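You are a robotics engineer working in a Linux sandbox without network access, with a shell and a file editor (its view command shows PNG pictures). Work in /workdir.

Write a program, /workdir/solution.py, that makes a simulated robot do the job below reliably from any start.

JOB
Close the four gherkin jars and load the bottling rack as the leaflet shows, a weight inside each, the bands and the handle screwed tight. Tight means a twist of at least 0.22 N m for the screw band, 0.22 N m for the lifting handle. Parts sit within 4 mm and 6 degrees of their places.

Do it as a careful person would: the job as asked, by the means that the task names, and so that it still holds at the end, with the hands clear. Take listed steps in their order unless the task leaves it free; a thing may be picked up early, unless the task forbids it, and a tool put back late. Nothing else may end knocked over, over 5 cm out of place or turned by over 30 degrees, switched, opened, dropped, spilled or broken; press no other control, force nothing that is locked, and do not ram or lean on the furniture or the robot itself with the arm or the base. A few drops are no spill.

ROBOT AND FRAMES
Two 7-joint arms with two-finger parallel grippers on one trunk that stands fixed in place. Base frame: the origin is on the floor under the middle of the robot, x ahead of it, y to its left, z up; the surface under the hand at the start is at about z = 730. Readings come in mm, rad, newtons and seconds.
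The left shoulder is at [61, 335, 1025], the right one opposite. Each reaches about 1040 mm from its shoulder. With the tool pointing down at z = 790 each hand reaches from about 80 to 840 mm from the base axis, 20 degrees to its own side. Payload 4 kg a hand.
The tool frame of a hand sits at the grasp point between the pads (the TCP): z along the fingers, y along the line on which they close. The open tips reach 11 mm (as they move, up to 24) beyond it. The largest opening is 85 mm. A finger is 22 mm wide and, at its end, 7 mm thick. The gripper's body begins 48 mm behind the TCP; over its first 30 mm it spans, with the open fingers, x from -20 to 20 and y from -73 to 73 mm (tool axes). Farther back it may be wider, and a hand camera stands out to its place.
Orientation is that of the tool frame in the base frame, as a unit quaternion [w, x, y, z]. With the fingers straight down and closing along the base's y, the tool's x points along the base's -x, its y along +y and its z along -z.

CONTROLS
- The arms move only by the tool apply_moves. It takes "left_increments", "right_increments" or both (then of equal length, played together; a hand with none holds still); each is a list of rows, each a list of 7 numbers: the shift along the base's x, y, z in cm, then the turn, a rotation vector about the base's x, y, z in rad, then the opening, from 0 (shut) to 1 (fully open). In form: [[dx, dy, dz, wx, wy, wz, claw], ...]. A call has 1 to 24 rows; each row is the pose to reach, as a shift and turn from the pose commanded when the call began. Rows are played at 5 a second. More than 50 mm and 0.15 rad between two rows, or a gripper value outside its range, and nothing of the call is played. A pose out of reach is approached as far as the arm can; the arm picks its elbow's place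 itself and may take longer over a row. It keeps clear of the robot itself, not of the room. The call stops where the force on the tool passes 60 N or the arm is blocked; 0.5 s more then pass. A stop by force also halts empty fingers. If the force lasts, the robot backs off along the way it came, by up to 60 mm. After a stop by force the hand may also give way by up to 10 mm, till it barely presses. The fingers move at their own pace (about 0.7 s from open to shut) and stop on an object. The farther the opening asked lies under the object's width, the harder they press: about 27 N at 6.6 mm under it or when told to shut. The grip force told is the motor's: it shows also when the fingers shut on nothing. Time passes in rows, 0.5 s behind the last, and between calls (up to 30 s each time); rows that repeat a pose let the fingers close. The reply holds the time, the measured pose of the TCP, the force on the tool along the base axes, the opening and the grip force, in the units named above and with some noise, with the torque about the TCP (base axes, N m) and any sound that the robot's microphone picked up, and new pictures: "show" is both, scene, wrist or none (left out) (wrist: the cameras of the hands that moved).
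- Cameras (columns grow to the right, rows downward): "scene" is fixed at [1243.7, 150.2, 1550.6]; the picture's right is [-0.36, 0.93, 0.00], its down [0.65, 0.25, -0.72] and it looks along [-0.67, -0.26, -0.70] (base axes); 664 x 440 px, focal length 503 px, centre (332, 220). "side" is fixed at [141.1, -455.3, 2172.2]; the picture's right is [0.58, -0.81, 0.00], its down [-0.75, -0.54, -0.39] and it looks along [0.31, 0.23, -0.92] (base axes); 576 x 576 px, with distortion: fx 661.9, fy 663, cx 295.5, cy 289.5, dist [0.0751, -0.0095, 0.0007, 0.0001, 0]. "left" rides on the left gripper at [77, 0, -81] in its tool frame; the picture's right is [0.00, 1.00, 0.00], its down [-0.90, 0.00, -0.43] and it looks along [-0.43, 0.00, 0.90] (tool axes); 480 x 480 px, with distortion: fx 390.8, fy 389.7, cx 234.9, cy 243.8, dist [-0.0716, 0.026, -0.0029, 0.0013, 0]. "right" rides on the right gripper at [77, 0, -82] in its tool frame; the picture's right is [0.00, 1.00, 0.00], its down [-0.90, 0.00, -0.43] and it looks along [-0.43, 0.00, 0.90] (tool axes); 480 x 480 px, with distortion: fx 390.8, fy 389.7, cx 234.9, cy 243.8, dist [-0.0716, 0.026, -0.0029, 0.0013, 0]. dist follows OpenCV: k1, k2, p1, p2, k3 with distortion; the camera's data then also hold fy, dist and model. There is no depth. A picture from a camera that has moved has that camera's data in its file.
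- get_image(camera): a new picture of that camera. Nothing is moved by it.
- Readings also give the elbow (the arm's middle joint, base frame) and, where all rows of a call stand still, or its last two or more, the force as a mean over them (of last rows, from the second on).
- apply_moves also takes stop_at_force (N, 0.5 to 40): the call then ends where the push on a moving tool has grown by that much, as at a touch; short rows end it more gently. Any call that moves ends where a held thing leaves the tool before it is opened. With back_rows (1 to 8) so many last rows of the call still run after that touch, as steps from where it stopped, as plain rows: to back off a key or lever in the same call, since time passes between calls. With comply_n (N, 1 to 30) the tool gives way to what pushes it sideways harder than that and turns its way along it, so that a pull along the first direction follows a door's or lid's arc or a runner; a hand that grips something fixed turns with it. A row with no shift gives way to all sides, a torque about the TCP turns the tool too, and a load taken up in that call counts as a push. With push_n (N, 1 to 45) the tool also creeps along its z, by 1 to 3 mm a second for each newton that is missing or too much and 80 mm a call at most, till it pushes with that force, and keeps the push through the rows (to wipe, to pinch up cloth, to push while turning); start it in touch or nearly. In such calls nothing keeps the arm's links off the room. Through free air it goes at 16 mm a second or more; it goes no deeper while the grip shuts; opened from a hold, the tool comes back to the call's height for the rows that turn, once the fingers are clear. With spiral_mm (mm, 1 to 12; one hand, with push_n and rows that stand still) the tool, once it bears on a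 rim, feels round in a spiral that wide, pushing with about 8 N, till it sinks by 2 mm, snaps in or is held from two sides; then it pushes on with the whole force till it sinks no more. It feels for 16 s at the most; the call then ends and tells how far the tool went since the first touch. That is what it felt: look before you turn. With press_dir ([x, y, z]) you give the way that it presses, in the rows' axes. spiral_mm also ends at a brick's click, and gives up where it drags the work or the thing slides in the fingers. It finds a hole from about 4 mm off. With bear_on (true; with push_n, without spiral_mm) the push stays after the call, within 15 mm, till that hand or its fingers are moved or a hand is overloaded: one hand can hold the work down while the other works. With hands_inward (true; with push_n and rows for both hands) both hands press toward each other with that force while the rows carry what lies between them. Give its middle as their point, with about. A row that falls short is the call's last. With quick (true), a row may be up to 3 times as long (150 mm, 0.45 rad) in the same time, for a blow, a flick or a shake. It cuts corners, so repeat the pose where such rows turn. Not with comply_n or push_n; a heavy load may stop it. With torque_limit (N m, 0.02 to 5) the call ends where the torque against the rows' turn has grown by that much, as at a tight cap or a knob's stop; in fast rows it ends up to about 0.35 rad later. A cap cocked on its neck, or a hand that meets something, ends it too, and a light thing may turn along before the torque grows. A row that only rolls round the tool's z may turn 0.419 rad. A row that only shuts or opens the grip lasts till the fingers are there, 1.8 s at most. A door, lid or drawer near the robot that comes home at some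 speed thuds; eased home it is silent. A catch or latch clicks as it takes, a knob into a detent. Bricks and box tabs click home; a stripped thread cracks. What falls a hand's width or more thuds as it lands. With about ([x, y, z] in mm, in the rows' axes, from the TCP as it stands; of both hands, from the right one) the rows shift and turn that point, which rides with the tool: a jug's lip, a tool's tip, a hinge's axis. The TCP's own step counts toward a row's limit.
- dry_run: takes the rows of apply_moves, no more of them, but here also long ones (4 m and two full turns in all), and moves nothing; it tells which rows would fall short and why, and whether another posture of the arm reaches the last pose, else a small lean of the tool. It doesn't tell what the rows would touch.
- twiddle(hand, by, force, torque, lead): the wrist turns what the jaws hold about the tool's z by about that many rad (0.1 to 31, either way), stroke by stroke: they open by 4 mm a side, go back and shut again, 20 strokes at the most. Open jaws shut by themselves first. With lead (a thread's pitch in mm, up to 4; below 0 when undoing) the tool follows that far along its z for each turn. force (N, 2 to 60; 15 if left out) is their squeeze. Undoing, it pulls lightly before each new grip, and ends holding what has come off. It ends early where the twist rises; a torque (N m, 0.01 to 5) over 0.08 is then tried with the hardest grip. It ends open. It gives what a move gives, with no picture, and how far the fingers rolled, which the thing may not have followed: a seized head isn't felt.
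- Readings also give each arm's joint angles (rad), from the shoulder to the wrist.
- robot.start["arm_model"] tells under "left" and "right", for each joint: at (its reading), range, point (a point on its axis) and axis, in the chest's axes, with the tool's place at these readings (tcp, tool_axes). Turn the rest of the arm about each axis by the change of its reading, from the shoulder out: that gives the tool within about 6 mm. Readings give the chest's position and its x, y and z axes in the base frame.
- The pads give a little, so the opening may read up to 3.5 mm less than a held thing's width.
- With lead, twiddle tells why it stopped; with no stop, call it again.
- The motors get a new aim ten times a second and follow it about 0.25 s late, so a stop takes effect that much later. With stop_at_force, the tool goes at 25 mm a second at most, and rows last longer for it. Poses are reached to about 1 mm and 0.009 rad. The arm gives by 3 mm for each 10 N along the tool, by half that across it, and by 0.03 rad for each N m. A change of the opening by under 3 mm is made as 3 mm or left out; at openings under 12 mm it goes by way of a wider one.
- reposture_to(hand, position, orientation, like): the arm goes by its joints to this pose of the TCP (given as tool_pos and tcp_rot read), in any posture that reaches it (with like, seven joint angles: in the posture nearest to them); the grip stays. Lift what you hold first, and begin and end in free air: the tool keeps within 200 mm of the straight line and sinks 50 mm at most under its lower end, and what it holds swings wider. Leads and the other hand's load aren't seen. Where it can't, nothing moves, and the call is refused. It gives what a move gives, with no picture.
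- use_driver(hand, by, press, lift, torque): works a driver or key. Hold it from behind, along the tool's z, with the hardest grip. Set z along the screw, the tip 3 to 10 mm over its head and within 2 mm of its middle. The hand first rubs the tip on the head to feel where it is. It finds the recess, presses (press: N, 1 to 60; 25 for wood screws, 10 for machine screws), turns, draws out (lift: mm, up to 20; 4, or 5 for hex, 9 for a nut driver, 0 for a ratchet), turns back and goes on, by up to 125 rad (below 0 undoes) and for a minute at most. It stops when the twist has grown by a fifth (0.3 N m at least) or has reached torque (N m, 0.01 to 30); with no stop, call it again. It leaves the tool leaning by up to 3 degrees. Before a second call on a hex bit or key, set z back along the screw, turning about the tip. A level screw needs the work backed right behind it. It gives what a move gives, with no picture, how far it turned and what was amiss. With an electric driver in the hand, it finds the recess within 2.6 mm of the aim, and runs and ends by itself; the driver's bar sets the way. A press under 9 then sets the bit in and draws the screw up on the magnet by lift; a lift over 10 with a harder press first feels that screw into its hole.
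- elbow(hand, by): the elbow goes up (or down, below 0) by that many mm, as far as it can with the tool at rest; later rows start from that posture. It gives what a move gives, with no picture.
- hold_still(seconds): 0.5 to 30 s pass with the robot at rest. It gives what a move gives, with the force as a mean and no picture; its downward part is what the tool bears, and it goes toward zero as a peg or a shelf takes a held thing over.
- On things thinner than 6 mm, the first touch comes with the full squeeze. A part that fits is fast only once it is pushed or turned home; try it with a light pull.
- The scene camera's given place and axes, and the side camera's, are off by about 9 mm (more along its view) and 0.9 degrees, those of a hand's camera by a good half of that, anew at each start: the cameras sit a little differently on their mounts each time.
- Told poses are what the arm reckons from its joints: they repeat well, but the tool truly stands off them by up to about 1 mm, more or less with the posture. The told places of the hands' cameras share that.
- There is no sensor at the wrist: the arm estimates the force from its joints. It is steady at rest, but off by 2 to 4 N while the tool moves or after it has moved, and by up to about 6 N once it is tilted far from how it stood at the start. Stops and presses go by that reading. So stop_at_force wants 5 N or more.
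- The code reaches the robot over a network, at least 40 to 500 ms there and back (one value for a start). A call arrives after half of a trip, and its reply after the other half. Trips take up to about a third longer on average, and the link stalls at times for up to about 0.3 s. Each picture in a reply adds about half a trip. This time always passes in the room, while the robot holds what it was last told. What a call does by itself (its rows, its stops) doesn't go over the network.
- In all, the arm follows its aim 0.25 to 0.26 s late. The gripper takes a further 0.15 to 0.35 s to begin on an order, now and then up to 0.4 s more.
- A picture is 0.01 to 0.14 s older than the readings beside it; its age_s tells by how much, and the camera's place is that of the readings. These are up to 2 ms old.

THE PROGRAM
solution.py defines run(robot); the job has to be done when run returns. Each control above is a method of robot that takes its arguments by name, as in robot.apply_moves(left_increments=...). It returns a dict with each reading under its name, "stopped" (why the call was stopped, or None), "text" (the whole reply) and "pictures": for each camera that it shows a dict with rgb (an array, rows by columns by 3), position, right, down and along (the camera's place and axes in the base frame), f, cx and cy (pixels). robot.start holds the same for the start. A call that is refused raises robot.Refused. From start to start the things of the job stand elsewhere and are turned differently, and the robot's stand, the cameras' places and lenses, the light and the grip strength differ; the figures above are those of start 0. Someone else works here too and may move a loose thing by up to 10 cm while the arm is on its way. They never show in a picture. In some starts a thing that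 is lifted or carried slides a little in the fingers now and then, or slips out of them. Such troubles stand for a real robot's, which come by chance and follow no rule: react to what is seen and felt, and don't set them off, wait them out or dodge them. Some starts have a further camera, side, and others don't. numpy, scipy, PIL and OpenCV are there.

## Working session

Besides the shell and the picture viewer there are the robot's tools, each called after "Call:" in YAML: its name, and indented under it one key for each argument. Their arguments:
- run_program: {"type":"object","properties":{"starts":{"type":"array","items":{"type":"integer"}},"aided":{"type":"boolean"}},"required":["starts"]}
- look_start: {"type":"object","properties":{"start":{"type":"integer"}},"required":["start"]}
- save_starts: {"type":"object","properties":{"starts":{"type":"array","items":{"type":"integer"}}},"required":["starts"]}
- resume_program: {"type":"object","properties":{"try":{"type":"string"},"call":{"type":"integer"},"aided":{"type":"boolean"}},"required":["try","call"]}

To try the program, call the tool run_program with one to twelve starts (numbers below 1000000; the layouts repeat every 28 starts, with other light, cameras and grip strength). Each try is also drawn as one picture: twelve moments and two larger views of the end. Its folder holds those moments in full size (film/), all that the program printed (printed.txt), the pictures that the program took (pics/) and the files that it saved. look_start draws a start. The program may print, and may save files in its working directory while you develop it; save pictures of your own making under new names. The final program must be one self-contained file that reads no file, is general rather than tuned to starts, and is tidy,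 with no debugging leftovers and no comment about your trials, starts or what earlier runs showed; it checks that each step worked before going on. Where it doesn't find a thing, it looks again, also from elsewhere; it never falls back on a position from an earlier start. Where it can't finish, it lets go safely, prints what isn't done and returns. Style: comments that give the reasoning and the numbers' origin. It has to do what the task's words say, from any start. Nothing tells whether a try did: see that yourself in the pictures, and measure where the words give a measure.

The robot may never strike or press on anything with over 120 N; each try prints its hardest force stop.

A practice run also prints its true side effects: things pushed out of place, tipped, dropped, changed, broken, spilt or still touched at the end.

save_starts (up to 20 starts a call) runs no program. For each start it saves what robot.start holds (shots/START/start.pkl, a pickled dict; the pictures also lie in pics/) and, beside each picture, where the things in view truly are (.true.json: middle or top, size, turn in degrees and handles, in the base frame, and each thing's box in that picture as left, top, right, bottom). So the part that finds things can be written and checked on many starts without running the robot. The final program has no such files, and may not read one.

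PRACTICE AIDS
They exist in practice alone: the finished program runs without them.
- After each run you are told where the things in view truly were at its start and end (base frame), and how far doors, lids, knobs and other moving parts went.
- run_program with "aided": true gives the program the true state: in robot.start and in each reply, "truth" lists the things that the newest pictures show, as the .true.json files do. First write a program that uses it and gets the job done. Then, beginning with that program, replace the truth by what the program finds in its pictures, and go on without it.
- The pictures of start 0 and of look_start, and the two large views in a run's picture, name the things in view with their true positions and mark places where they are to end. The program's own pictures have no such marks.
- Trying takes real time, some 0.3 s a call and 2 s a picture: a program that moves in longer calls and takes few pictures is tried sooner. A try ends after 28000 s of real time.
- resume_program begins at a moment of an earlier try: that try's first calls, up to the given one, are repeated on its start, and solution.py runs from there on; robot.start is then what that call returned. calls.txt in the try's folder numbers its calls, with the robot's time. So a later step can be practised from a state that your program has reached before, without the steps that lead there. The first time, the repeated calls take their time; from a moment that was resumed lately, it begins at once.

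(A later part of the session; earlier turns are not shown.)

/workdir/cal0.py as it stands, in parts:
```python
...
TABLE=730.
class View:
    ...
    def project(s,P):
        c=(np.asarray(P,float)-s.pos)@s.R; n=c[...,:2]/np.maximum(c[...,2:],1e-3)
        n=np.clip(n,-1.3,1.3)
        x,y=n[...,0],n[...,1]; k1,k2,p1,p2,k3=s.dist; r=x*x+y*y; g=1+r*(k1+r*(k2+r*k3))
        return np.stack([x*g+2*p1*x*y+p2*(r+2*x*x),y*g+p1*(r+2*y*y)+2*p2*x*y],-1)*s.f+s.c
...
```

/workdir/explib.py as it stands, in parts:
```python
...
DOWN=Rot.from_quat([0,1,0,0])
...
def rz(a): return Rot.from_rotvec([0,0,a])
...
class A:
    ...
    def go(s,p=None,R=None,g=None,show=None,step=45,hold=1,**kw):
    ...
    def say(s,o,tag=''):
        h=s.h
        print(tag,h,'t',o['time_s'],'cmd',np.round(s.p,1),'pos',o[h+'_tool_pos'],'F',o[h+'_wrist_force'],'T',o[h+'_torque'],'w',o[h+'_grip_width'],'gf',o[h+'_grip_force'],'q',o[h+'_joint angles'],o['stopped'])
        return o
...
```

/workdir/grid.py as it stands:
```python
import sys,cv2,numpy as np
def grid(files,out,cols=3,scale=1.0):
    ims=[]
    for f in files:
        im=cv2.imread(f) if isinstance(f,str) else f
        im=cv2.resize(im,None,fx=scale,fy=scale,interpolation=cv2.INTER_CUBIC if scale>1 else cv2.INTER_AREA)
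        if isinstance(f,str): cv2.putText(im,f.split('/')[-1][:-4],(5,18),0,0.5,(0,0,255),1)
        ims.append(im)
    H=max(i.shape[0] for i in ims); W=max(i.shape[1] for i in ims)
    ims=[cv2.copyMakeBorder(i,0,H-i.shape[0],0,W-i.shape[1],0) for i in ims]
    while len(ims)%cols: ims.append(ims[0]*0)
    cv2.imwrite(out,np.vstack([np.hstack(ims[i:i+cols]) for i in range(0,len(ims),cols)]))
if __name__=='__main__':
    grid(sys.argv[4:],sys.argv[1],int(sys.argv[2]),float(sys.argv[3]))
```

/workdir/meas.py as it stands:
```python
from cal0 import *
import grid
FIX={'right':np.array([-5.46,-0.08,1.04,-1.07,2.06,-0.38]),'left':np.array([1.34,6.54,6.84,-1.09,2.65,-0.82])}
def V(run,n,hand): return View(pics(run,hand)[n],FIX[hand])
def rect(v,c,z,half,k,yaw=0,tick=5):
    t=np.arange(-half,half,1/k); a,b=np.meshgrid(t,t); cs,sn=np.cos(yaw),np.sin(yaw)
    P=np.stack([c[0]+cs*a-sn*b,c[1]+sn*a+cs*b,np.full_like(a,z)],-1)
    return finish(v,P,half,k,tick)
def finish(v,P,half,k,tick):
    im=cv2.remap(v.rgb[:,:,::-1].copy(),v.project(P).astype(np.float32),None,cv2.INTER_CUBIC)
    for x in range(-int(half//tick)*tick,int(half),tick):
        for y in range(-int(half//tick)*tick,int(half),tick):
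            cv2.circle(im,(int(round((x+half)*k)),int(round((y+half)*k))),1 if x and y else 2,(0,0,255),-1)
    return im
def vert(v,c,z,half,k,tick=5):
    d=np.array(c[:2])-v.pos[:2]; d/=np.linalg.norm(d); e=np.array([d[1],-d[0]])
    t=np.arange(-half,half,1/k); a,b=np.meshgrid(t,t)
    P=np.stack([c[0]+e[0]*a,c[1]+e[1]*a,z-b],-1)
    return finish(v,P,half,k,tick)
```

View /tmp/b.png

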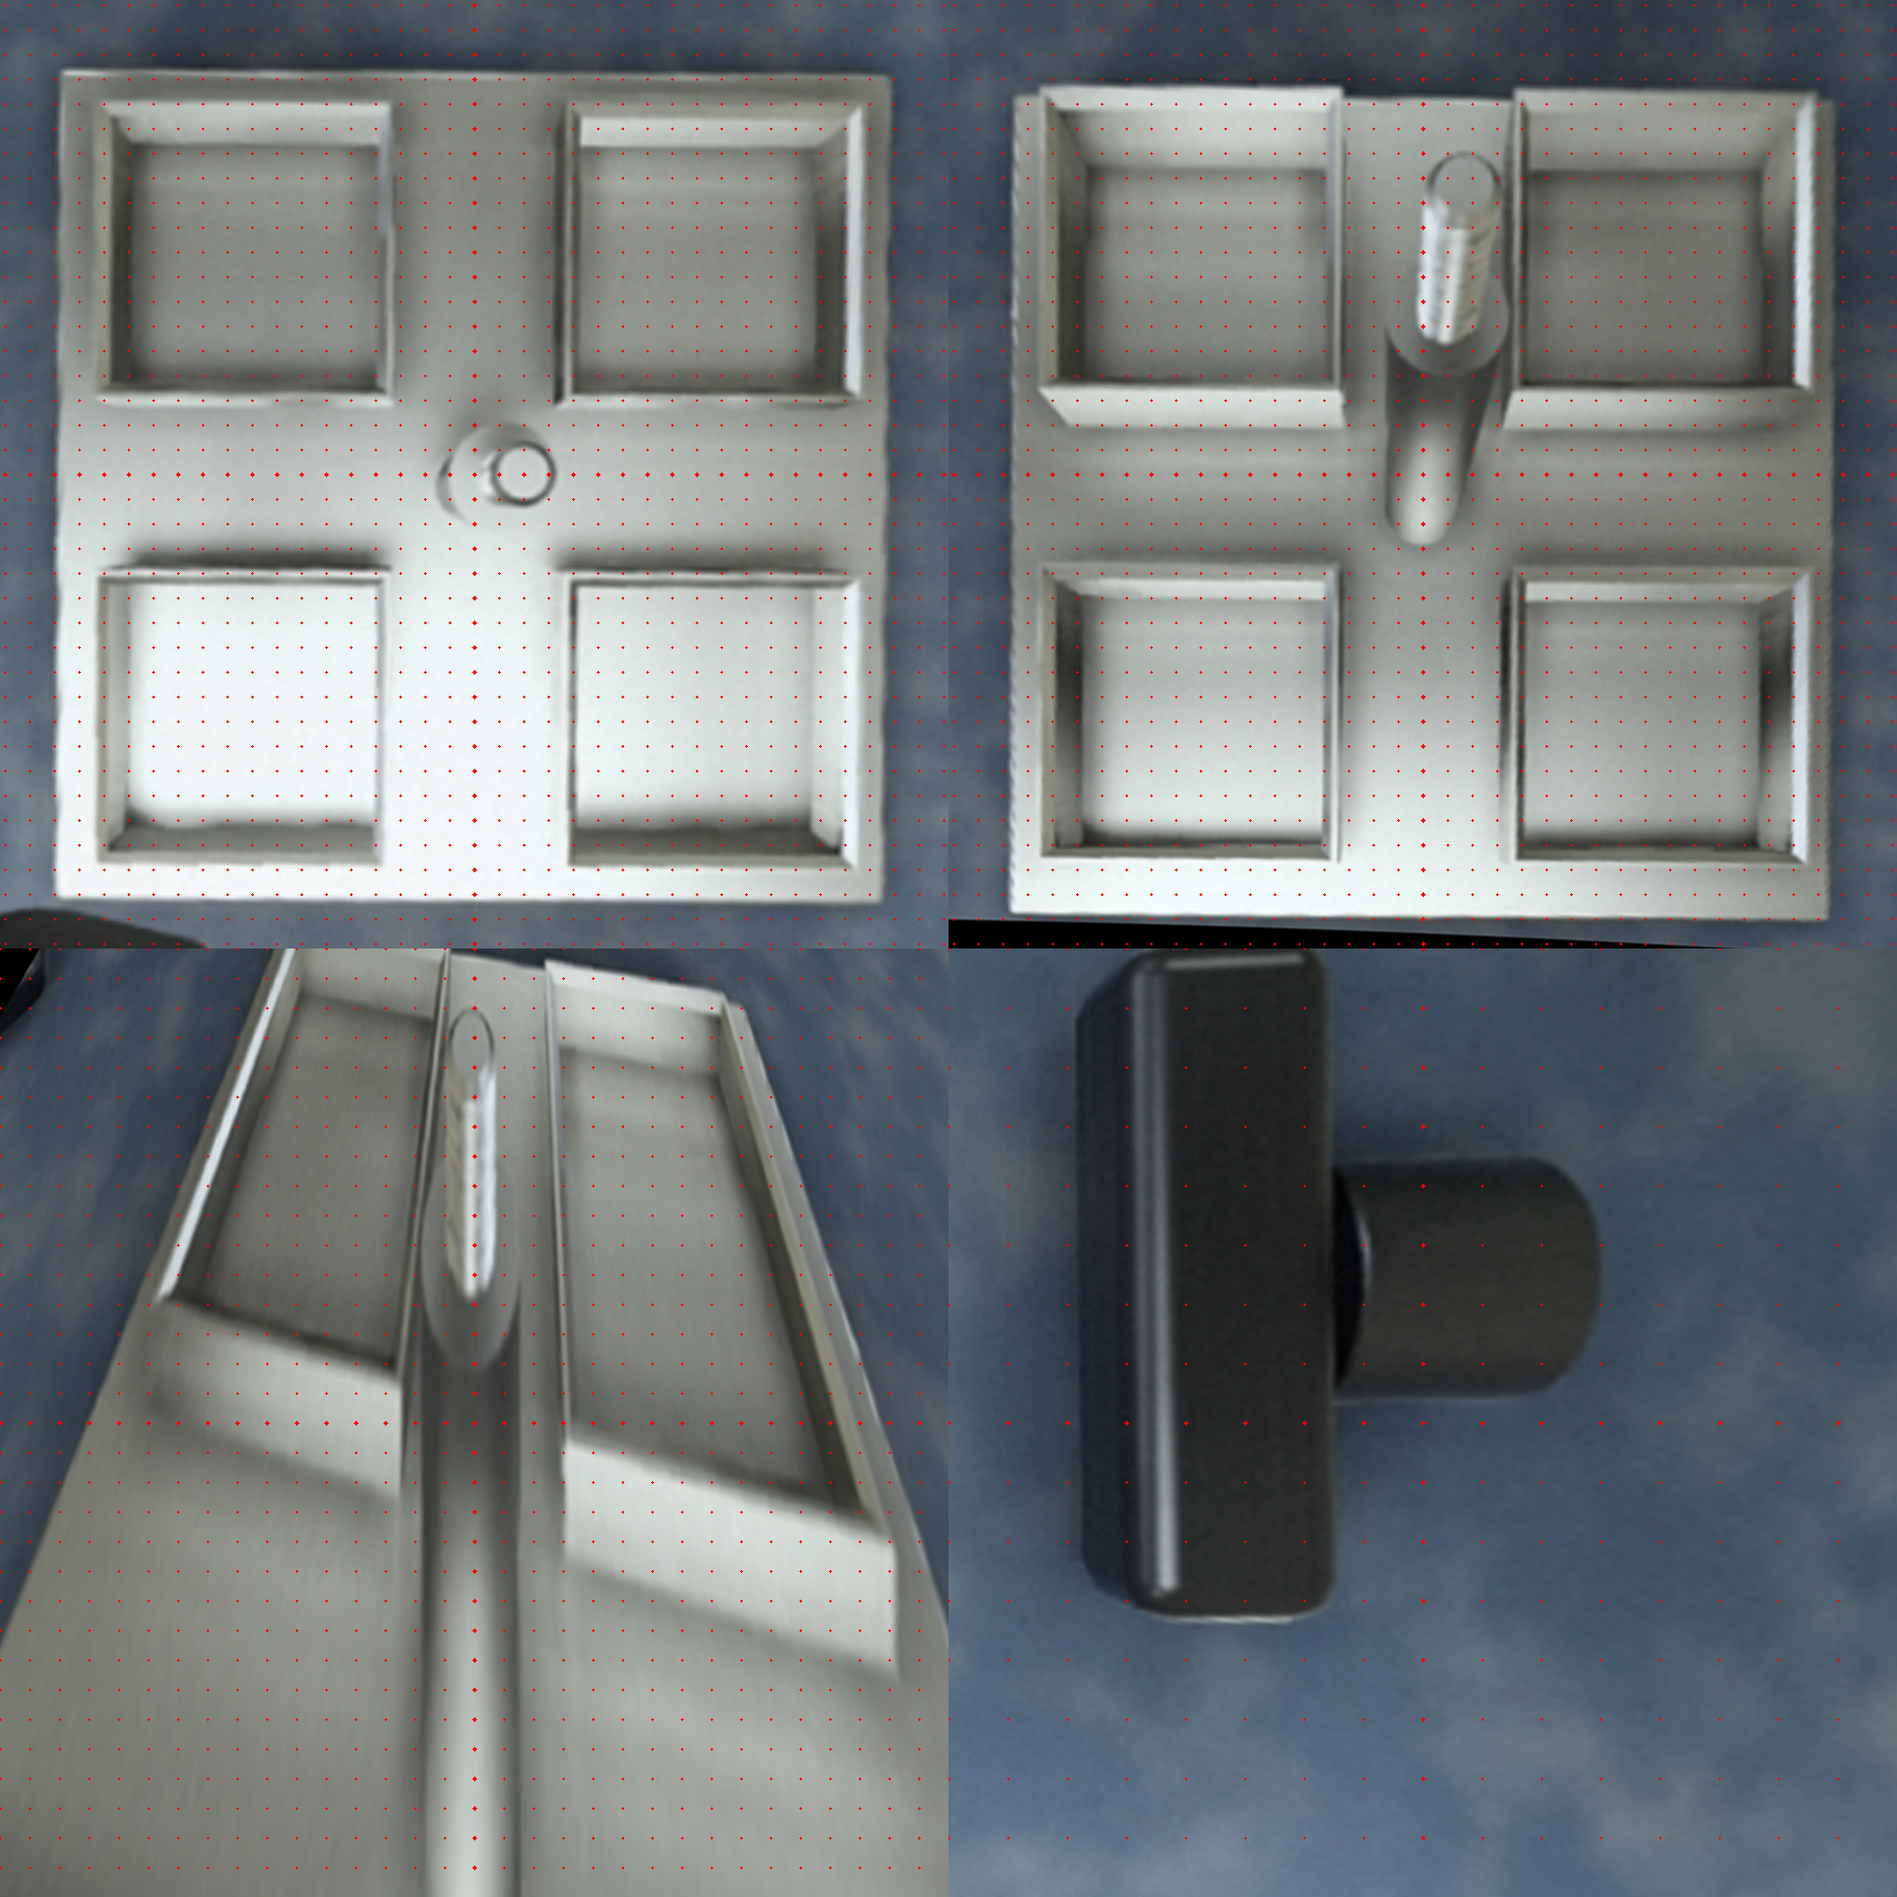

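```bash
cd /workdir; cat > eng0.py <<'E'
from meas import *
def rounded(a,b,r,gap=2.5):
    """outline points and outward normals of a rectangle with round corners"""
    pts,nrm=[],[]
    for k,(sx,sy) in enumerate(((1,1),(-1,1),(-1,-1),(1,-1))):
        c=np.array([sx*(a-r),sy*(b-r)]); n=int(np.ceil(r*np.pi/2/gap)) if r>0 else 0
        for t in (k+(np.arange(n)+.5)/max(n,1))*np.pi/2:
            d=np.array([np.cos(t),np.sin(t)]); pts.append(c+r*d); nrm.append(d)
        t=(k+1)*np.pi/2; d=np.array([np.cos(t),np.sin(t)]); e=np.array([-d[1],d[0]]); L=2*((a,b)[k%2]-r); n=int(np.ceil(L/gap))
        for u in (np.arange(n)+.5)/max(n,1)*L: pts.append(c+r*d+u*e); nrm.append(d)
    return np.array(pts),np.array(nrm)
def tensor(v,sig=0.9):
    a=cv2.GaussianBlur(v.rgb.astype(np.float32),(0,0),sig); a=np.log(a+0.6*np.median(a))
    gx=cv2.Sobel(a,-1,1,0)/8; gy=cv2.Sobel(a,-1,0,1)/8
    return np.dstack([(gx*gx).sum(2),2*(gx*gy).sum(2),(gy*gy).sum(2)])
def strength(v,P,T):
    if not hasattr(v,'J'): v.J=tensor(v)
    uv=v.project(P); t=v.project(P+0.5*T)-uv; t/=np.linalg.norm(t,axis=-1,keepdims=True)+1e-9
    from scipy.ndimage import map_coordinates
    J=np.stack([map_coordinates(v.J[...,k],[uv[...,1],uv[...,0]],order=1) for k in range(3)],-1)
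    g=np.sqrt(np.maximum(J[...,0]*t[...,1]**2-J[...,1]*t[...,0]*t[...,1]+J[...,2]*t[...,0]**2,0))
    return g/(g+0.06)
def loop(a,b,r,z,c=(0,0),yaw=0,off=(0,0)):
    p,n=rounded(a,b,r,1.5); R=np.array([[np.cos(yaw),np.sin(yaw)],[-np.sin(yaw),np.cos(yaw)]])
    p=(p+off)@R+c; n=n@R
    return np.c_[p,np.full(len(p),TABLE+z)],np.c_[-n[:,1],n[:,0],0*n[:,0]],np.c_[n,0*n[:,0]]
def sc(v,L,facing=False):
    P,T,N=L; s=strength(v,P,T)
    if facing: s=s[((v.pos-P)*N).sum(1)>0]
    return s.mean() if len(s) else 0
def opt(f,x0,step):
    x0=np.array(x0,float); o=optimize.minimize(lambda x:-f(x),x0,method='Nelder-Mead',options=dict(initial_simplex=np.vstack([x0,x0+np.diag(np.ones(len(x0))*step)]),xatol=.02,fatol=1e-4,maxfev=1500))
    return np.round(o.x,2),round(-o.fun,3)
E
python3 -c "
from eng0 import *
rk=[V(5,60,'right'),V(4,19,'right'),V(4,16,'right'),V(4,18,'right')]
def pock(x,w,v):
    return np.mean([sc(v,loop(w,w,0,x[4],x[:2],np.radians(x[2]),(a*x[3],b*x[3]))) for a in(1,-1) for b in (1,-1)])
print('pocket outer',opt(lambda x:np.mean([pock(x,x[5],v) for v in rk]),[519.3,-120,88.3,47.5,24,29.3],.5))
print('pocket inner',opt(lambda x:np.mean([pock(x,x[5],v) for v in rk]),[519.3,-120,88.3,47.5,21,26.5],.5))
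print('pocket floor',opt(lambda x:np.mean([pock(x,x[5],v) for v in rk]),[519.3,-120,88.3,47.5,4,26.5],.5))
print('plate',opt(lambda x:np.mean([sc(v,loop(x[3],x[3],0,x[4],x[:2],np.radians(x[2]))) for v in rk]),[519.3,-120,88.3,90,4],.5))
for v in rk: print(' plate1',opt(lambda x:sc(v,loop(90,90,0,4,x[:2],np.radians(x[2]))),[519.3,-120,88.3],.5))
def circ(vs,x0,facing=False): return opt(lambda x:np.mean([sc(v,loop(x[2],x[2],x[2],x[3],x[:2]),facing) for v in vs]),x0,.4)
print('post top',circ(rk,[519.3,-120,3.8,138]))
print('post shoulder',circ(rk,[519.3,-120,8,103]))
vs=[V(4,12,'right'),V(4,14,'right')]
for n,x in (('ring out',[70.5,3]),('ring in',[60.5,3]),('hub',[12,18]),('hole',[4.4,18])): print(n,circ(vs,[431.3,-438.7]+x))
vs=[V(5,63,'right'),V(5,64,'right')]
for n,x in (('band out',[27.3,22]),('band in',[17.6,22])): print(n,circ(vs,[690.6,-288.6]+x))
vs=[V(4,28,'left'),V(4,30,'left'),V(4,31,'left'),V(5,67,'left')]
for n,x in (('jar out',[23.5,90]),('jar in',[20.5,90]),('jar in',[21.5,90])): print(n,circ(vs,[624.3,374]+x))
for z in (0,2,55,57,59,62): print('body',z,opt(lambda x:np.mean([sc(v,loop(x[3],x[3],x[4],x[5],x[:2],np.radians(x[2])),z<10) for v in vs]),[624.3,374,163,26,9,z],.5))
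"
```

```text
pocket outer (array([ 518.12, -119.1 ,   88.32,   46.95,   28.96,   29.15]), np.float64(0.7))
pocket inner (array([ 519.7 , -119.83,   88.48,   48.11,   19.6 ,   28.21]), np.float64(0.6))
pocket floor (array([ 518.5 , -118.87,   88.28,   46.4 ,    4.83,   27.21]), np.float64(0.612))
plate (array([ 517.75, -119.61,   88.41,   89.54,    6.36]), np.float64(0.778))
 plate1 (array([ 517.54, -119.64,   88.35]), np.float64(0.796))
 plate1 (array([ 518.41, -119.67,   88.4 ]), np.float64(0.759))
 plate1 (array([ 518.4 , -119.61,   88.35]), np.float64(0.727))
 plate1 (array([ 518.1 , -119.19,   88.41]), np.float64(0.812))
post top (array([ 516.97, -119.13,    3.32,  139.09]), np.float64(0.683))
post shoulder (array([ 519.47, -119.88,    8.12,  101.36]), np.float64(0.365))
ring out (array([ 430.65, -438.79,   70.73,    2.55]), np.float64(0.791))
ring in (array([ 430.74, -438.85,   60.95,    1.2 ]), np.float64(0.798))
hub (array([ 430.44, -439.02,   11.83,   17.7 ]), np.float64(0.719))
hole (array([ 430.83, -438.88,    4.18,   16.55]), np.float64(0.906))
band out (array([ 690.73, -288.39,   27.51,   21.15]), np.float64(0.767))
band in (array([ 690.76, -288.36,   17.7 ,   21.09]), np.float64(0.863))
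jar out (array([625.08, 374.53,  23.58,  89.62]), np.float64(0.603))
jar in (array([624.58, 374.52,  20.33,  89.84]), np.float64(0.502))
jar in (array([624.57, 374.51,  20.34,  89.84]), np.float64(0.502))
body 0 (array([624.15, 373.72, 162.71,  24.72,   9.55,   1.83]), np.float64(0.468))
body 2 (array([622.53, 373.16, 162.35,  24.2 ,  14.42,   2.71]), np.float64(0.524))
body 55 (array([625.64, 374.01, 162.78,  25.5 ,   9.38,  54.4 ]), np.float64(0.405))
body 57 (array([624.75, 374.3 , 159.26,  25.86,  14.14,  59.1 ]), np.float64(0.525))
body 59 (array([624.58, 374.47, 162.71,  25.98,  14.73,  59.5 ]), np.float64(0.571))
body 62 (array([623.44, 375.6 , 164.63,  24.39,  10.49,  60.66]), np.float64(0.473))
```

```bash
cd /workdir; python3 -c "
from eng0 import *
def ov(v,loops,c,half=90,k=5):
    u=v.project(np.array(c,float)); x0,y0=int(u[0])-half,int(u[1])-half
    M=np.array([[k,0,-k*x0],[0,k,-k*y0]],float)
    im=cv2.warpAffine(v.rgb[:,:,::-1].copy(),M,(2*half*k,2*half*k),flags=cv2.INTER_CUBIC)
    im=np.clip(im*1.2,0,255).astype(np.uint8)
    for L in loops:
        for p in v.project(L[0]): cv2.circle(im,(int(round((p[0]-x0)*k)),int(round((p[1]-y0)*k))),1,(0,0,255),-1)
    return im
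c=(624.6,374.3); y=np.radians(163)
J=[loop(23.5,23.5,23.5,90,c),loop(20.3,20.3,20.3,90,c),loop(26,26,10,0,c,y),loop(26,26,10,58,c,y)]
ims=[ov(v,J,[624,374,780],h,k) for v,h,k in ((V(4,28,'left'),100,3),(V(4,30,'left'),75,4),(V(5,67,'left'),150,2))]
c=(518.2,-119.4); y=np.radians(88.4)
J=[loop(90,90,0,4,c,y),loop(8,8,8,103,c),loop(4,4,4,138,c)]+[loop(w,w,0,z,c,y,(a*47,b*47)) for a in (1,-1) for b in (1,-1) for w,z in ((29.5,28),(26.5,4))]
ims+=[ov(V(4,19,'right'),J,p,75,4) for p in ([470,-70,745],[560,-165,745],[519,-120,830])]
J=[loop(19,19,19,0,(693,287)),loop(19,19,19,6,(693,287)),loop(7,7,7,19,(693,287))]
ims+=[ov(V(5,73,'left'),J,[693,287,740],60,5)]
c=(523.6,294.8)
J=[loop(23.5,23.5,23.5,z,c) for z in (12,5)]+[loop(19,19,19,0,c)]
ims+=[ov(V(5,70,'left'),J,[524,294,740],75,4)]
vs=[V(4,22,'left'),V(4,23,'left'),V(5,75,'left'),V(5,78,'left')]
print(opt(lambda x:np.mean([sc(v,loop(x[3],x[4],2.5,x[5],x[:2],np.radians(x[2]))) for v in vs]),[569,77,148,28,8,19],1))
ims+=[ov(vs[1],[loop(28,8,2.5,19,(569,77),np.radians(148))],[569,80,740],100,3)]
grid.grid(ims,'/tmp/b.png',3)
"
```

```text
(array([570.45,  72.34, 148.31,  29.72,   8.4 ,  14.66]), np.float64(0.563))
```

View /tmp/b.png

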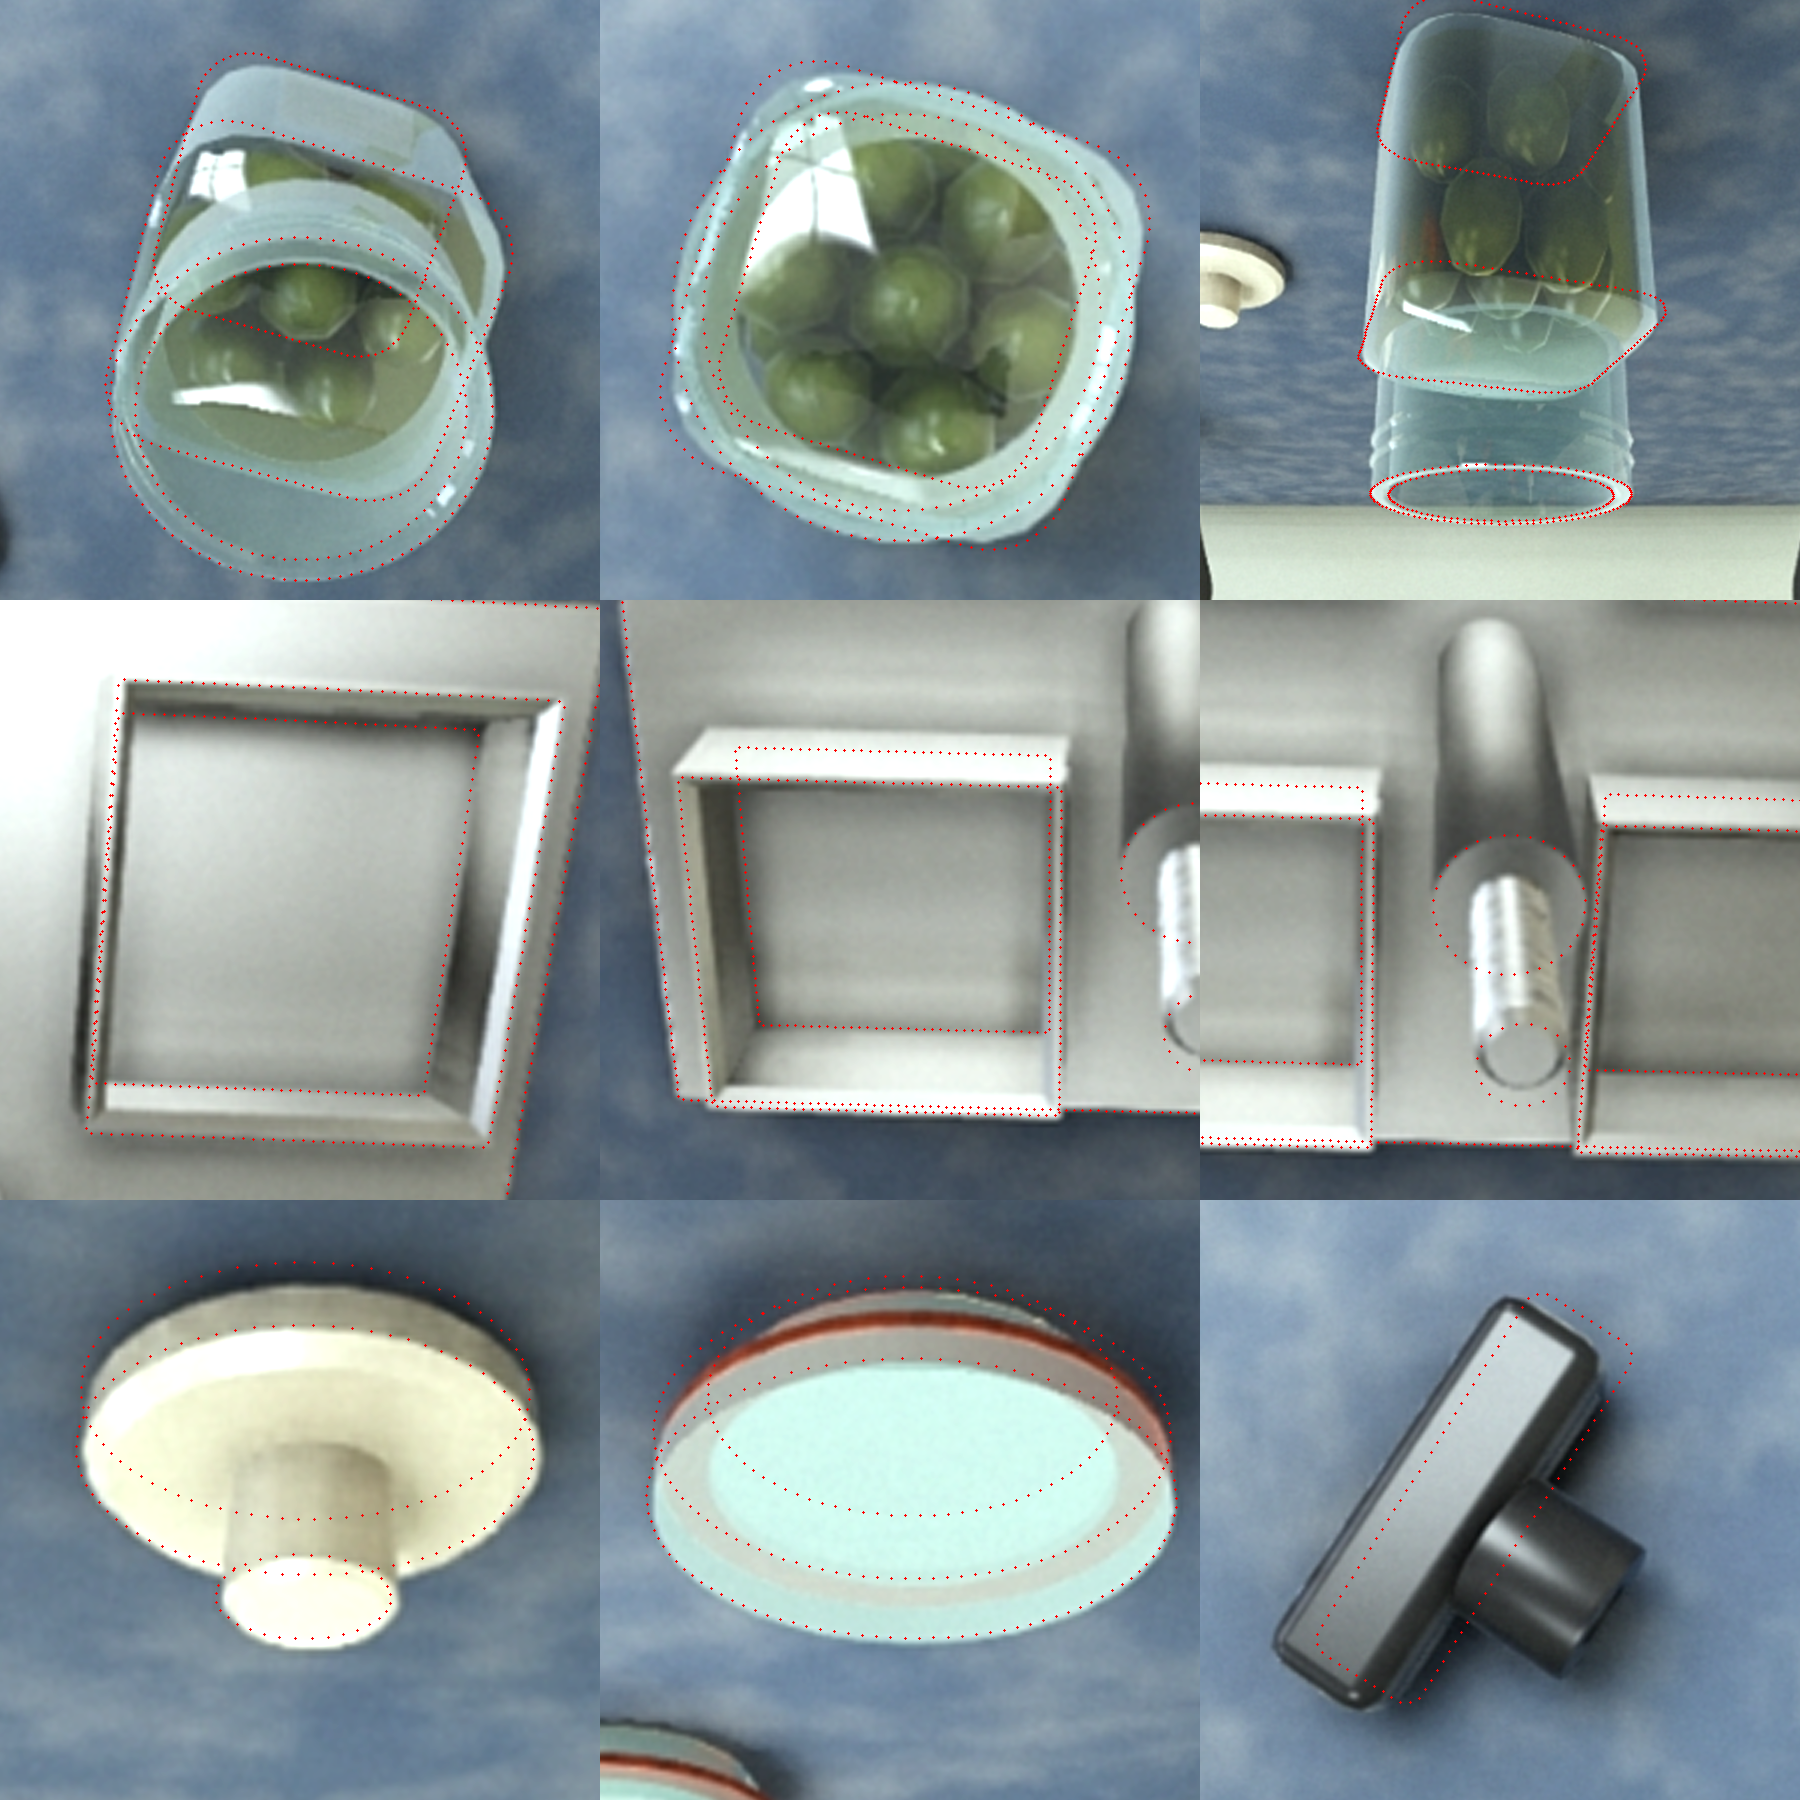

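```bash
cd /workdir; cat >> explib.py <<'E'
def tip(w): return 11+np.sqrt(57.5**2-(37-(85-w)/2)**2)-44
def extra(o):
    return [l for l in o['text'].split('\n') if not l.startswith(('left_','right_','time_s','chest','truth'))]
def touch(a,dz,f=6,n=None,**kw):
    n=n or int(min(24,max(3,abs(dz)/2.5)))
    rows=[[0,0,dz/10*i/n,0,0,0,a.g] for i in range(1,n+1)]
    o=a.r.apply_moves(**{a.h+'_increments':rows},stop_at_force=f,**kw)
    if o['stopped']: a.p=np.array(o[a.h+'_tool_pos'])
    else: a.p=a.p+[0,0,dz]
    a.say(o,'touch'); print(extra(o)); return o
def pick(a,xy,tipz,w,yaw,opening=None,up=880):
    R=rz(yaw)*DOWN; g=(opening or w+14)/85
    a.go([xy[0],xy[1],up],R,g)
    a.go([xy[0],xy[1],tipz+tip(w)+50],R,g,show='wrist',hold=2)
    a.go([xy[0],xy[1],tipz+tip(w)],R,g,step=15,hold=2)
    a.go(g=0,hold=4,show='wrist')
    return a.go([xy[0],xy[1],up],step=25,show='wrist',hold=2)
E
cat explib.py > solution.py; cat >> solution.py <<'E'
def run(robot):
    L=A(robot,'left'); R=A(robot,'right')
    ry_=np.radians(-1.6)
    def pk(c,a,b): return np.array(c)+rz(ry_).apply([47*a,47*b,0])[:2]
    R.go([450,-400,1020])
    PL=pk((519.3,-119.8),-1,1); PR=pk((518.2,-119.4),-1,1)
    print('JAR')
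    pick(L,(624.6,374.3),775,52,np.radians(73),70,up=900)
    L.go([520,200,930]); L.go([*PL,930],rz(ry_+np.pi/2)*DOWN)
    L.go([*PL,796+40],show='wrist',hold=2)
    touch(L,-42,8,show='wrist')
    L.go(g=60/85,hold=3); L.go([*PL,920],show='both')
    print('WEIGHT')
    pick(L,(395,230.3),743,14,np.pi/2,30,up=900)
    L.go([*PL,920]); L.go([*PL,730+94+13+24+10],show='wrist',hold=2)
    touch(L,-50,6,show='wrist')
    L.go(L.p+[0,0,0.5],g=18/85,hold=3,show='wrist'); L.go([*PL,880],step=10); L.go([*PL,900],g=.7,show='both',hold=3)
    print('LID')
    pick(L,(438.2,67.6),734,47,np.pi/2,up=900)
    L.go([*PL,920]); L.go([*PL,730+94+4+21.6+15],show='wrist',hold=2)
    touch(L,-30,8,show='wrist')
    L.go(g=56/85,hold=3); L.go([*PL,900],show='both',hold=2)
    L.go([450,300,1000])
    print('BAND')
    pick(R,(371,-102.7),741,55,-np.pi/2,up=900)
    R.go([*PR,920],rz(-np.pi/4)*DOWN); R.go([*PR,730+101+11+20+10],show='wrist',hold=2)
    touch(R,-40,8,show='both')
    o=robot.hold_still(seconds=1); R.say(o)
    o=robot.twiddle(hand='right',by=1.5,lead=3,torque=0.3); R.say(o); print(extra(o))
    robot.get_image(camera='right')
E
```

```text
(no output)
```

Call:
run_program:
  starts: [0]

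```text
start 0: the program ran to its end; ended at 93 s after 45 calls; force stops 0; side effects: gr pickle is still touched; picture: runs/006_start0/film.png
truly, at the start (base frame, mm): bottling rack middle [519.0, -120.0, 799.0], turned 88.0 degrees; square gherkin jar middle [624.0, 374.0, 775.0], turned 163.0 degrees; pickle weight middle [395.0, 230.0, 740.0], turned -73.0 degrees; glass lid middle [352.0, 307.0, 736.0], turned 178.0 degrees; square gherkin jar middle [724.0, -77.0, 775.0], turned -79.0 degrees; pickle weight middle [362.0, 110.0, 740.0], turned -123.0 degrees; glass lid middle [524.0, 294.0, 736.0], turned -13.0 degrees; square gherkin jar middle [742.0, 59.0, 775.0], turned -74.0 degrees; pickle weight middle [382.0, -16.0, 740.0], turned -157.0 degrees; glass lid middle [438.0, 68.0, 736.0], turned 91.0 degrees; square gherkin jar middle [817.0, 188.0, 775.0], turned 109.0 degrees; pickle weight middle [693.0, 287.0, 740.0], turned -150.0 degrees; glass lid middle [614.0, 252.0, 736.0], turned -89.0 degrees; hold-down ring middle [432.0, -439.0, 739.0], turned 166.0 degrees; screw band middle [372.0, -103.0, 741.0], turned -4.0 degrees; screw band middle [692.0, -289.0, 741.0], turned 37.0 degrees
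truly, at the end (base frame, mm): bottling rack middle [519.0, -120.0, 799.0], turned 88.0 degrees; square gherkin jar middle [486.0, -71.0, 780.0], turned 178.0 degrees; pickle weight middle [510.0, -72.0, 792.0], turned -80.0 degrees; glass lid middle [352.0, 307.0, 736.0], turned 178.0 degrees; square gherkin jar middle [724.0, -77.0, 775.0], turned -79.0 degrees; pickle weight middle [362.0, 110.0, 740.0], turned -123.0 degrees; glass lid middle [524.0, 294.0, 736.0], turned -13.0 degrees; square gherkin jar middle [742.0, 59.0, 775.0], turned -74.0 degrees; pickle weight middle [381.0, -14.0, 740.0], turned -158.0 degrees; glass lid middle [400.0, -49.0, 737.0], turned 116.0 degrees; square gherkin jar middle [817.0, 188.0, 775.0], turned 109.0 degrees; pickle weight middle [693.0, 287.0, 740.0], turned -150.0 degrees; glass lid middle [614.0, 252.0, 736.0], turned -89.0 degrees; hold-down ring middle [432.0, -439.0, 739.0], turned 166.0 degrees; screw band middle [317.0, -148.0, 741.0], turned 44.0 degrees; screw band middle [692.0, -289.0, 741.0], turned 37.0 degrees
[473.6 -71.5 834.6] pos [473.9, -71.9, 837.9] F [-0.5, 1.6, 1.0] T [-0.32, 0.01, -0.1] w 56.0 gf 0.1 q [0.71, 0.824, -0.115, 1.302, 0.106, 1.014, 0.728] None
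 left t 68.8 cmd [473.6 -71.5 900. ] pos [473.3, -71.0, 900.2] F [-1.3, 0.5, -0.4] T [-0.09, -0.2, -0.03] w 56.3 gf 0.1 q [0.703, 0.759, -0.129, 1.215, 0.098, 1.178, 0.737] None
 left t 71.5 cmd [ 450.  300. 1000.] pos [449.3, 300.7, 1000.3] F [0.0, -1.0, -0.1] T [0.16, 0.0, -0.06] w 56.3 gf 0.1 q [-0.005, 0.248, -0.098, 1.728, 0.026, 1.169, 1.471] None
BAND
 right t 74.7 cmd [ 371.  -102.7  900. ] pos [370.6, -102.1, 900.0] F [0.8, 0.3, 0.8] T [-0.1, -0.04, -0.23] w 69.1 gf 0.1 q [0.054, 0.496, -0.808, 1.911, 0.449, 0.923, 0.49] None
 right t 76.0 cmd [ 371.  -102.7  811.1] pos [371.2, -102.5, 811.2] F [-0.9, -1.4, 1.5] T [0.29, -0.33, 0.07] w 69.1 gf 0.0 q [0.162, 0.654, -0.67, 2.016, 0.641, 0.689, 0.325] None
 right t 77.8 cmd [ 371.  -102.7  761.1] pos [370.7, -102.7, 761.2] F [0.0, -0.3, 1.7] T [-0.07, -0.06, -0.02] w 69.1 gf 0.0 q [0.246, 0.745, -0.552, 2.051, 0.749, 0.552, 0.232] None
 right t 80.2 cmd [ 371.  -102.7  761.1] pos [370.7, -102.7, 761.4] F [0.0, -0.1, 1.7] T [-0.12, -0.07, -0.03] w 0.0 gf 20.3 q [0.246, 0.745, -0.552, 2.051, 0.749, 0.552, 0.232] None
 right t 82.4 cmd [ 371.  -102.7  900. ] pos [370.9, -103.0, 899.8] F [-0.4, 1.2, 0.6] T [-0.3, 0.09, -0.19] w 0.0 gf 20.0 q [0.047, 0.497, -0.813, 1.913, 0.452, 0.922, 0.489] None
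 right t 84.4 cmd [472.5 -71.1 920. ] pos [472.4, -70.9, 919.3] F [-1.0, 0.0, 0.0] T [-0.18, -0.14, -0.13] w 0.0 gf 20.0 q [0.009, 0.749, -0.974, 1.532, 0.642, 1.21, 1.264] None
 right t 85.7 cmd [472.5 -71.1 872. ] pos [472.0, -70.6, 871.9] F [0.4, 1.0, 3.0] T [-0.22, 0.1, -0.11] w 0.0 gf 19.8 q [0.03, 0.803, -0.922, 1.6, 0.696, 1.098, 1.216] None
touch right t 89.5 cmd [472.5 -71.1 832. ] pos [472.7, -71.1, 833.0] F [-1.2, -0.1, 4.5] T [-0.04, -0.32, -0.11] w 0.0 gf 20.2 q [0.052, 0.853, -0.874, 1.641, 0.747, 1.014, 1.18] None
["right joints allow a turn about the tool's z of: [5.76, -2.094]"]
 right t 91.2 cmd [472.5 -71.1 832. ] pos [472.6, -71.1, 833.0] F [-1.4, 0.2, 4.9] T [0.01, -0.35, -0.1] w 0.0 gf 20.3 q [0.052, 0.853, -0.874, 1.641, 0.747, 1.014, 1.18] None
 right t 93.2 cmd [472.5 -71.1 832. ] pos [472.6, -71.1, 833.0] F [-1.9, 0.1, 2.3] T [0.01, -0.37, -0.13] w 0.0 gf 20.3 q [0.052, 0.853, -0.874, 1.641, 0.745, 1.016, 1.18] the jaws are shut, and hold nothing
['fingers rolled: 0.0', 'strokes: 0', 'stopped: the jaws are shut, and hold nothing']
```

```bash
cd /workdir; sed 's/ q \[.*\] / /' runs/006_start0/printed.txt | head -50; P=runs/006_start0/pics; python3 grid.py /tmp/b.png 6 0.6 $(ls $P/*.png | tail -n +5)
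```

```text
 right t 1.4 cmd [ 450. -400. 1020.] pos [449.5, -399.9, 1019.7] F [0.2, 0.3, 2.7] T [0.07, -0.09, -0.03] w 85.1 gf 0.0 None
JAR
 left t 4.1 cmd [624.6 374.3 900. ] pos [624.5, 374.8, 899.7] F [0.4, -0.5, -0.7] T [0.01, 0.05, -0.12] w 70.4 gf 0.1 None
 left t 5.5 cmd [624.6 374.3 845.7] pos [624.5, 374.6, 846.2] F [0.8, 0.2, -0.9] T [-0.03, 0.22, 0.0] w 70.4 gf 0.1 None
 left t 7.3 cmd [624.6 374.3 795.7] pos [624.3, 374.5, 795.5] F [0.2, -0.8, 0.9] T [0.13, 0.0, -0.01] w 70.4 gf 0.1 None
 left t 9.2 cmd [624.6 374.3 795.7] pos [624.2, 374.5, 795.8] F [0.4, -1.0, 0.9] T [0.1, -0.02, 0.0] w 51.8 gf 26.8 None
 left t 11.2 cmd [624.6 374.3 900. ] pos [624.9, 374.5, 900.4] F [-1.1, -0.1, -2.9] T [-0.04, -0.12, -0.06] w 51.8 gf 26.4 None
 left t 13.1 cmd [520. 200. 930.] pos [520.2, 200.0, 930.3] F [-0.9, 0.3, -3.0] T [-0.04, -0.12, -0.07] w 51.8 gf 26.5 None
 left t 15.2 cmd [473.6 -71.5 930. ] pos [473.5, -71.3, 930.0] F [0.3, -1.8, -3.9] T [0.25, 0.01, -0.06] w 51.8 gf 27.0 None
 left t 16.8 cmd [473.6 -71.5 836. ] pos [473.4, -70.8, 835.9] F [-1.1, 1.0, -2.2] T [-0.18, -0.28, -0.02] w 51.8 gf 26.8 None
touch left t 20.6 cmd [473.9 -71.3 803. ] pos [473.9, -71.3, 803.0] F [-2.0, -0.1, -2.6] T [-0.07, -0.32, -0.04] w 51.8 gf 27.0 stopped in row 16 (left hand): the force on the tool changed by as much as was asked; the commanded pose now lies on the row's line, as far along as the tool got
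["left joints allow a turn about the tool's z of: [2.793, -4.538]", "stopped in row 16 (left hand): the force on the tool changed by as much as was asked; the commanded pose now lies on the row's line, as far along as the tool got"]
 left t 22.4 cmd [473.9 -71.3 803. ] pos [474.1, -71.3, 803.0] F [-1.8, -0.2, -0.4] T [-0.06, -0.3, -0.05] w 60.5 gf 0.1 None
 left t 23.7 cmd [473.6 -71.5 920. ] pos [473.5, -71.5, 920.3] F [-0.2, -0.9, 0.1] T [0.01, -0.09, -0.06] w 60.5 gf 0.0 None
WEIGHT
 left t 26.1 cmd [395.  230.3 900. ] pos [394.2, 230.6, 899.6] F [0.7, 0.3, -1.2] T [-0.14, 0.18, -0.04] w 30.4 gf 0.1 None
 left t 27.5 cmd [395.  230.3 817.5] pos [394.7, 230.5, 817.3] F [-0.8, 0.4, 0.5] T [-0.12, -0.11, -0.06] w 30.4 gf 0.0 None
 left t 29.3 cmd [395.  230.3 767.5] pos [394.4, 230.4, 767.0] F [-1.0, 0.1, 0.4] T [0.04, -0.1, 0.07] w 30.4 gf 0.1 None
 left t 31.2 cmd [395.  230.3 767.5] pos [394.5, 230.4, 767.2] F [-1.0, 0.2, 0.6] T [0.06, -0.11, 0.07] w 14.1 gf 26.5 None
 left t 33.4 cmd [395.  230.3 900. ] pos [394.7, 230.2, 900.1] F [-0.6, -1.1, -2.4] T [0.07, -0.05, 0.14] w 14.1 gf 27.2 None
 left t 35.6 cmd [473.6 -71.5 920. ] pos [473.0, -72.1, 919.8] F [-0.4, 0.6, 1.1] T [-0.08, 0.03, 0.0] w 14.1 gf 26.5 None
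 left t 37.0 cmd [473.6 -71.5 871. ] pos [473.1, -72.0, 870.7] F [-0.6, -1.4, 0.2] T [0.23, -0.11, 0.01] w 14.1 gf 26.7 None
touch left t 40.6 cmd [473.6 -71.9 840.8] pos [473.6, -71.9, 840.8] F [-1.8, 0.5, 0.2] T [-0.04, -0.24, -0.03] w 14.1 gf 27.0 stopped in row 15 (left hand): the force on the tool changed by as much as was asked; the commanded pose now lies on the row's line, as far along as the tool got
["left joints allow a turn about the tool's z of: [2.793, -4.538]", "stopped in row 15 (left hand): the force on the tool changed by as much as was asked; the commanded pose now lies on the row's line, as far along as the tool got"]
 left t 46.8 cmd [473.6 -71.9 841.3] pos [473.6, -72.0, 840.8] F [-1.6, 0.3, 0.1] T [-0.09, -0.26, -0.03] w 14.7 gf 0.1 None
 left t 48.4 cmd [473.6 -71.5 880. ] pos [473.3, -71.4, 879.2] F [0.1, 0.3, -3.0] T [0.0, 0.09, -0.1] w 14.7 gf 0.0 None
 left t 49.9 cmd [473.6 -71.5 900. ] pos [473.6, -71.2, 900.4] F [-0.9, 0.6, -0.6] T [-0.03, -0.07, -0.09] w 59.2 gf 0.0 None
LID
 left t 51.6 cmd [438.2  67.6 900. ] pos [437.7, 67.6, 900.1] F [-2.0, -0.3, 0.8] T [0.1, -0.23, -0.08] w 62.1 gf 0.2 None
 left t 53.1 cmd [438.2  67.6 805.6] pos [437.9, 68.2, 805.2] F [-0.6, 0.5, 0.3] T [-0.07, -0.09, -0.11] w 62.1 gf 0.0 None
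 left t 55.1 cmd [438.2  67.6 755.6] pos [438.0, 67.6, 755.4] F [-1.1, -0.3, -0.4] T [0.04, -0.14, 0.06] w 62.1 gf 0.1 None
 left t 57.3 cmd [438.2  67.6 755.6] pos [438.2, 67.5, 755.7] F [-1.1, -0.3, -0.4] T [0.03, -0.14, 0.06] w 46.4 gf 26.6 None
 left t 59.5 cmd [438.2  67.6 900. ] pos [437.9, 67.9, 899.8] F [-0.9, -0.3, -1.6] T [-0.02, -0.16, 0.06] w 46.4 gf 27.1 None
 left t 61.1 cmd [473.6 -71.5 920. ] pos [473.3, -71.2, 919.8] F [-0.3, 1.0, -1.3] T [-0.16, 0.06, 0.05] w 46.4 gf 26.6 None
 left t 62.5 cmd [473.6 -71.5 864.6] pos [472.8, -71.2, 863.7] F [-0.8, 0.3, -0.8] T [-0.05, -0.13, -0.02] w 46.4 gf 25.9 None
touch left t 65.5 cmd [473.6 -71.5 834.6] pos [474.4, -72.0, 837.4] F [-0.2, 2.0, 4.8] T [-0.33, -0.22, 0.0] w 46.4 gf 26.9 None
["left joints allow a turn about the tool's z of: [2.793, -4.538]"]
 left t 67.5 cmd [473.6 -71.5 834.6] pos [473.9, -71.9, 837.9] F [-0.5, 1.6, 1.0] T [-0.32, 0.01, -0.1] w 56.0 gf 0.1 None
 left t 68.8 cmd [473.6 -71.5 900. ] pos [473.3, -71.0, 900.2] F [-1.3, 0.5, -0.4] T [-0.09, -0.2, -0.03] w 56.3 gf 0.1 None
 left t 71.5 cmd [ 450.  300. 1000.] pos [449.3, 300.7, 1000.3] F [0.0, -1.0, -0.1] T [0.16, 0.0, -0.06] w 56.3 gf 0.1 None
BAND
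 right t 74.7 cmd [ 371.  -102.7  900. ] pos [370.6, -102.1, 900.0] F [0.8, 0.3, 0.8] T [-0.1, -0.04, -0.23] w 69.1 gf 0.1 None
 right t 76.0 cmd [ 371.  -102.7  811.1] pos [371.2, -102.5, 811.2] F [-0.9, -1.4, 1.5] T [0.29, -0.33, 0.07] w 69.1 gf 0.0 None
 right t 77.8 cmd [ 371.  -102.7  761.1] pos [370.7, -102.7, 761.2] F [0.0, -0.3, 1.7] T [-0.07, -0.06, -0.02] w 69.1 gf 0.0 None
 right t 80.2 cmd [ 371.  -102.7  761.1] pos [370.7, -102.7, 761.4] F [0.0, -0.1, 1.7] T [-0.12, -0.07, -0.03] w 0.0 gf 20.3 None
 right t 82.4 cmd [ 371.  -102.7  900. ] pos [370.9, -103.0, 899.8] F [-0.4, 1.2, 0.6] T [-0.3, 0.09, -0.19] w 0.0 gf 20.0 None
 right t 84.4 cmd [472.5 -71.1 920. ] pos [472.4, -70.9, 919.3] F [-1.0, 0.0, 0.0] T [-0.18, -0.14, -0.13] w 0.0 gf 20.0 None
 right t 85.7 cmd [472.5 -71.1 872. ] pos [472.0, -70.6, 871.9] F [0.4, 1.0, 3.0] T [-0.22, 0.1, -0.11] w 0.0 gf 19.8 None
touch right t 89.5 cmd [472.5 -71.1 832. ] pos [472.7, -71.1, 833.0] F [-1.2, -0.1, 4.5] T [-0.04, -0.32, -0.11] w 0.0 gf 20.2 None
["right joints allow a turn about the tool's z of: [5.76, -2.094]"]
```

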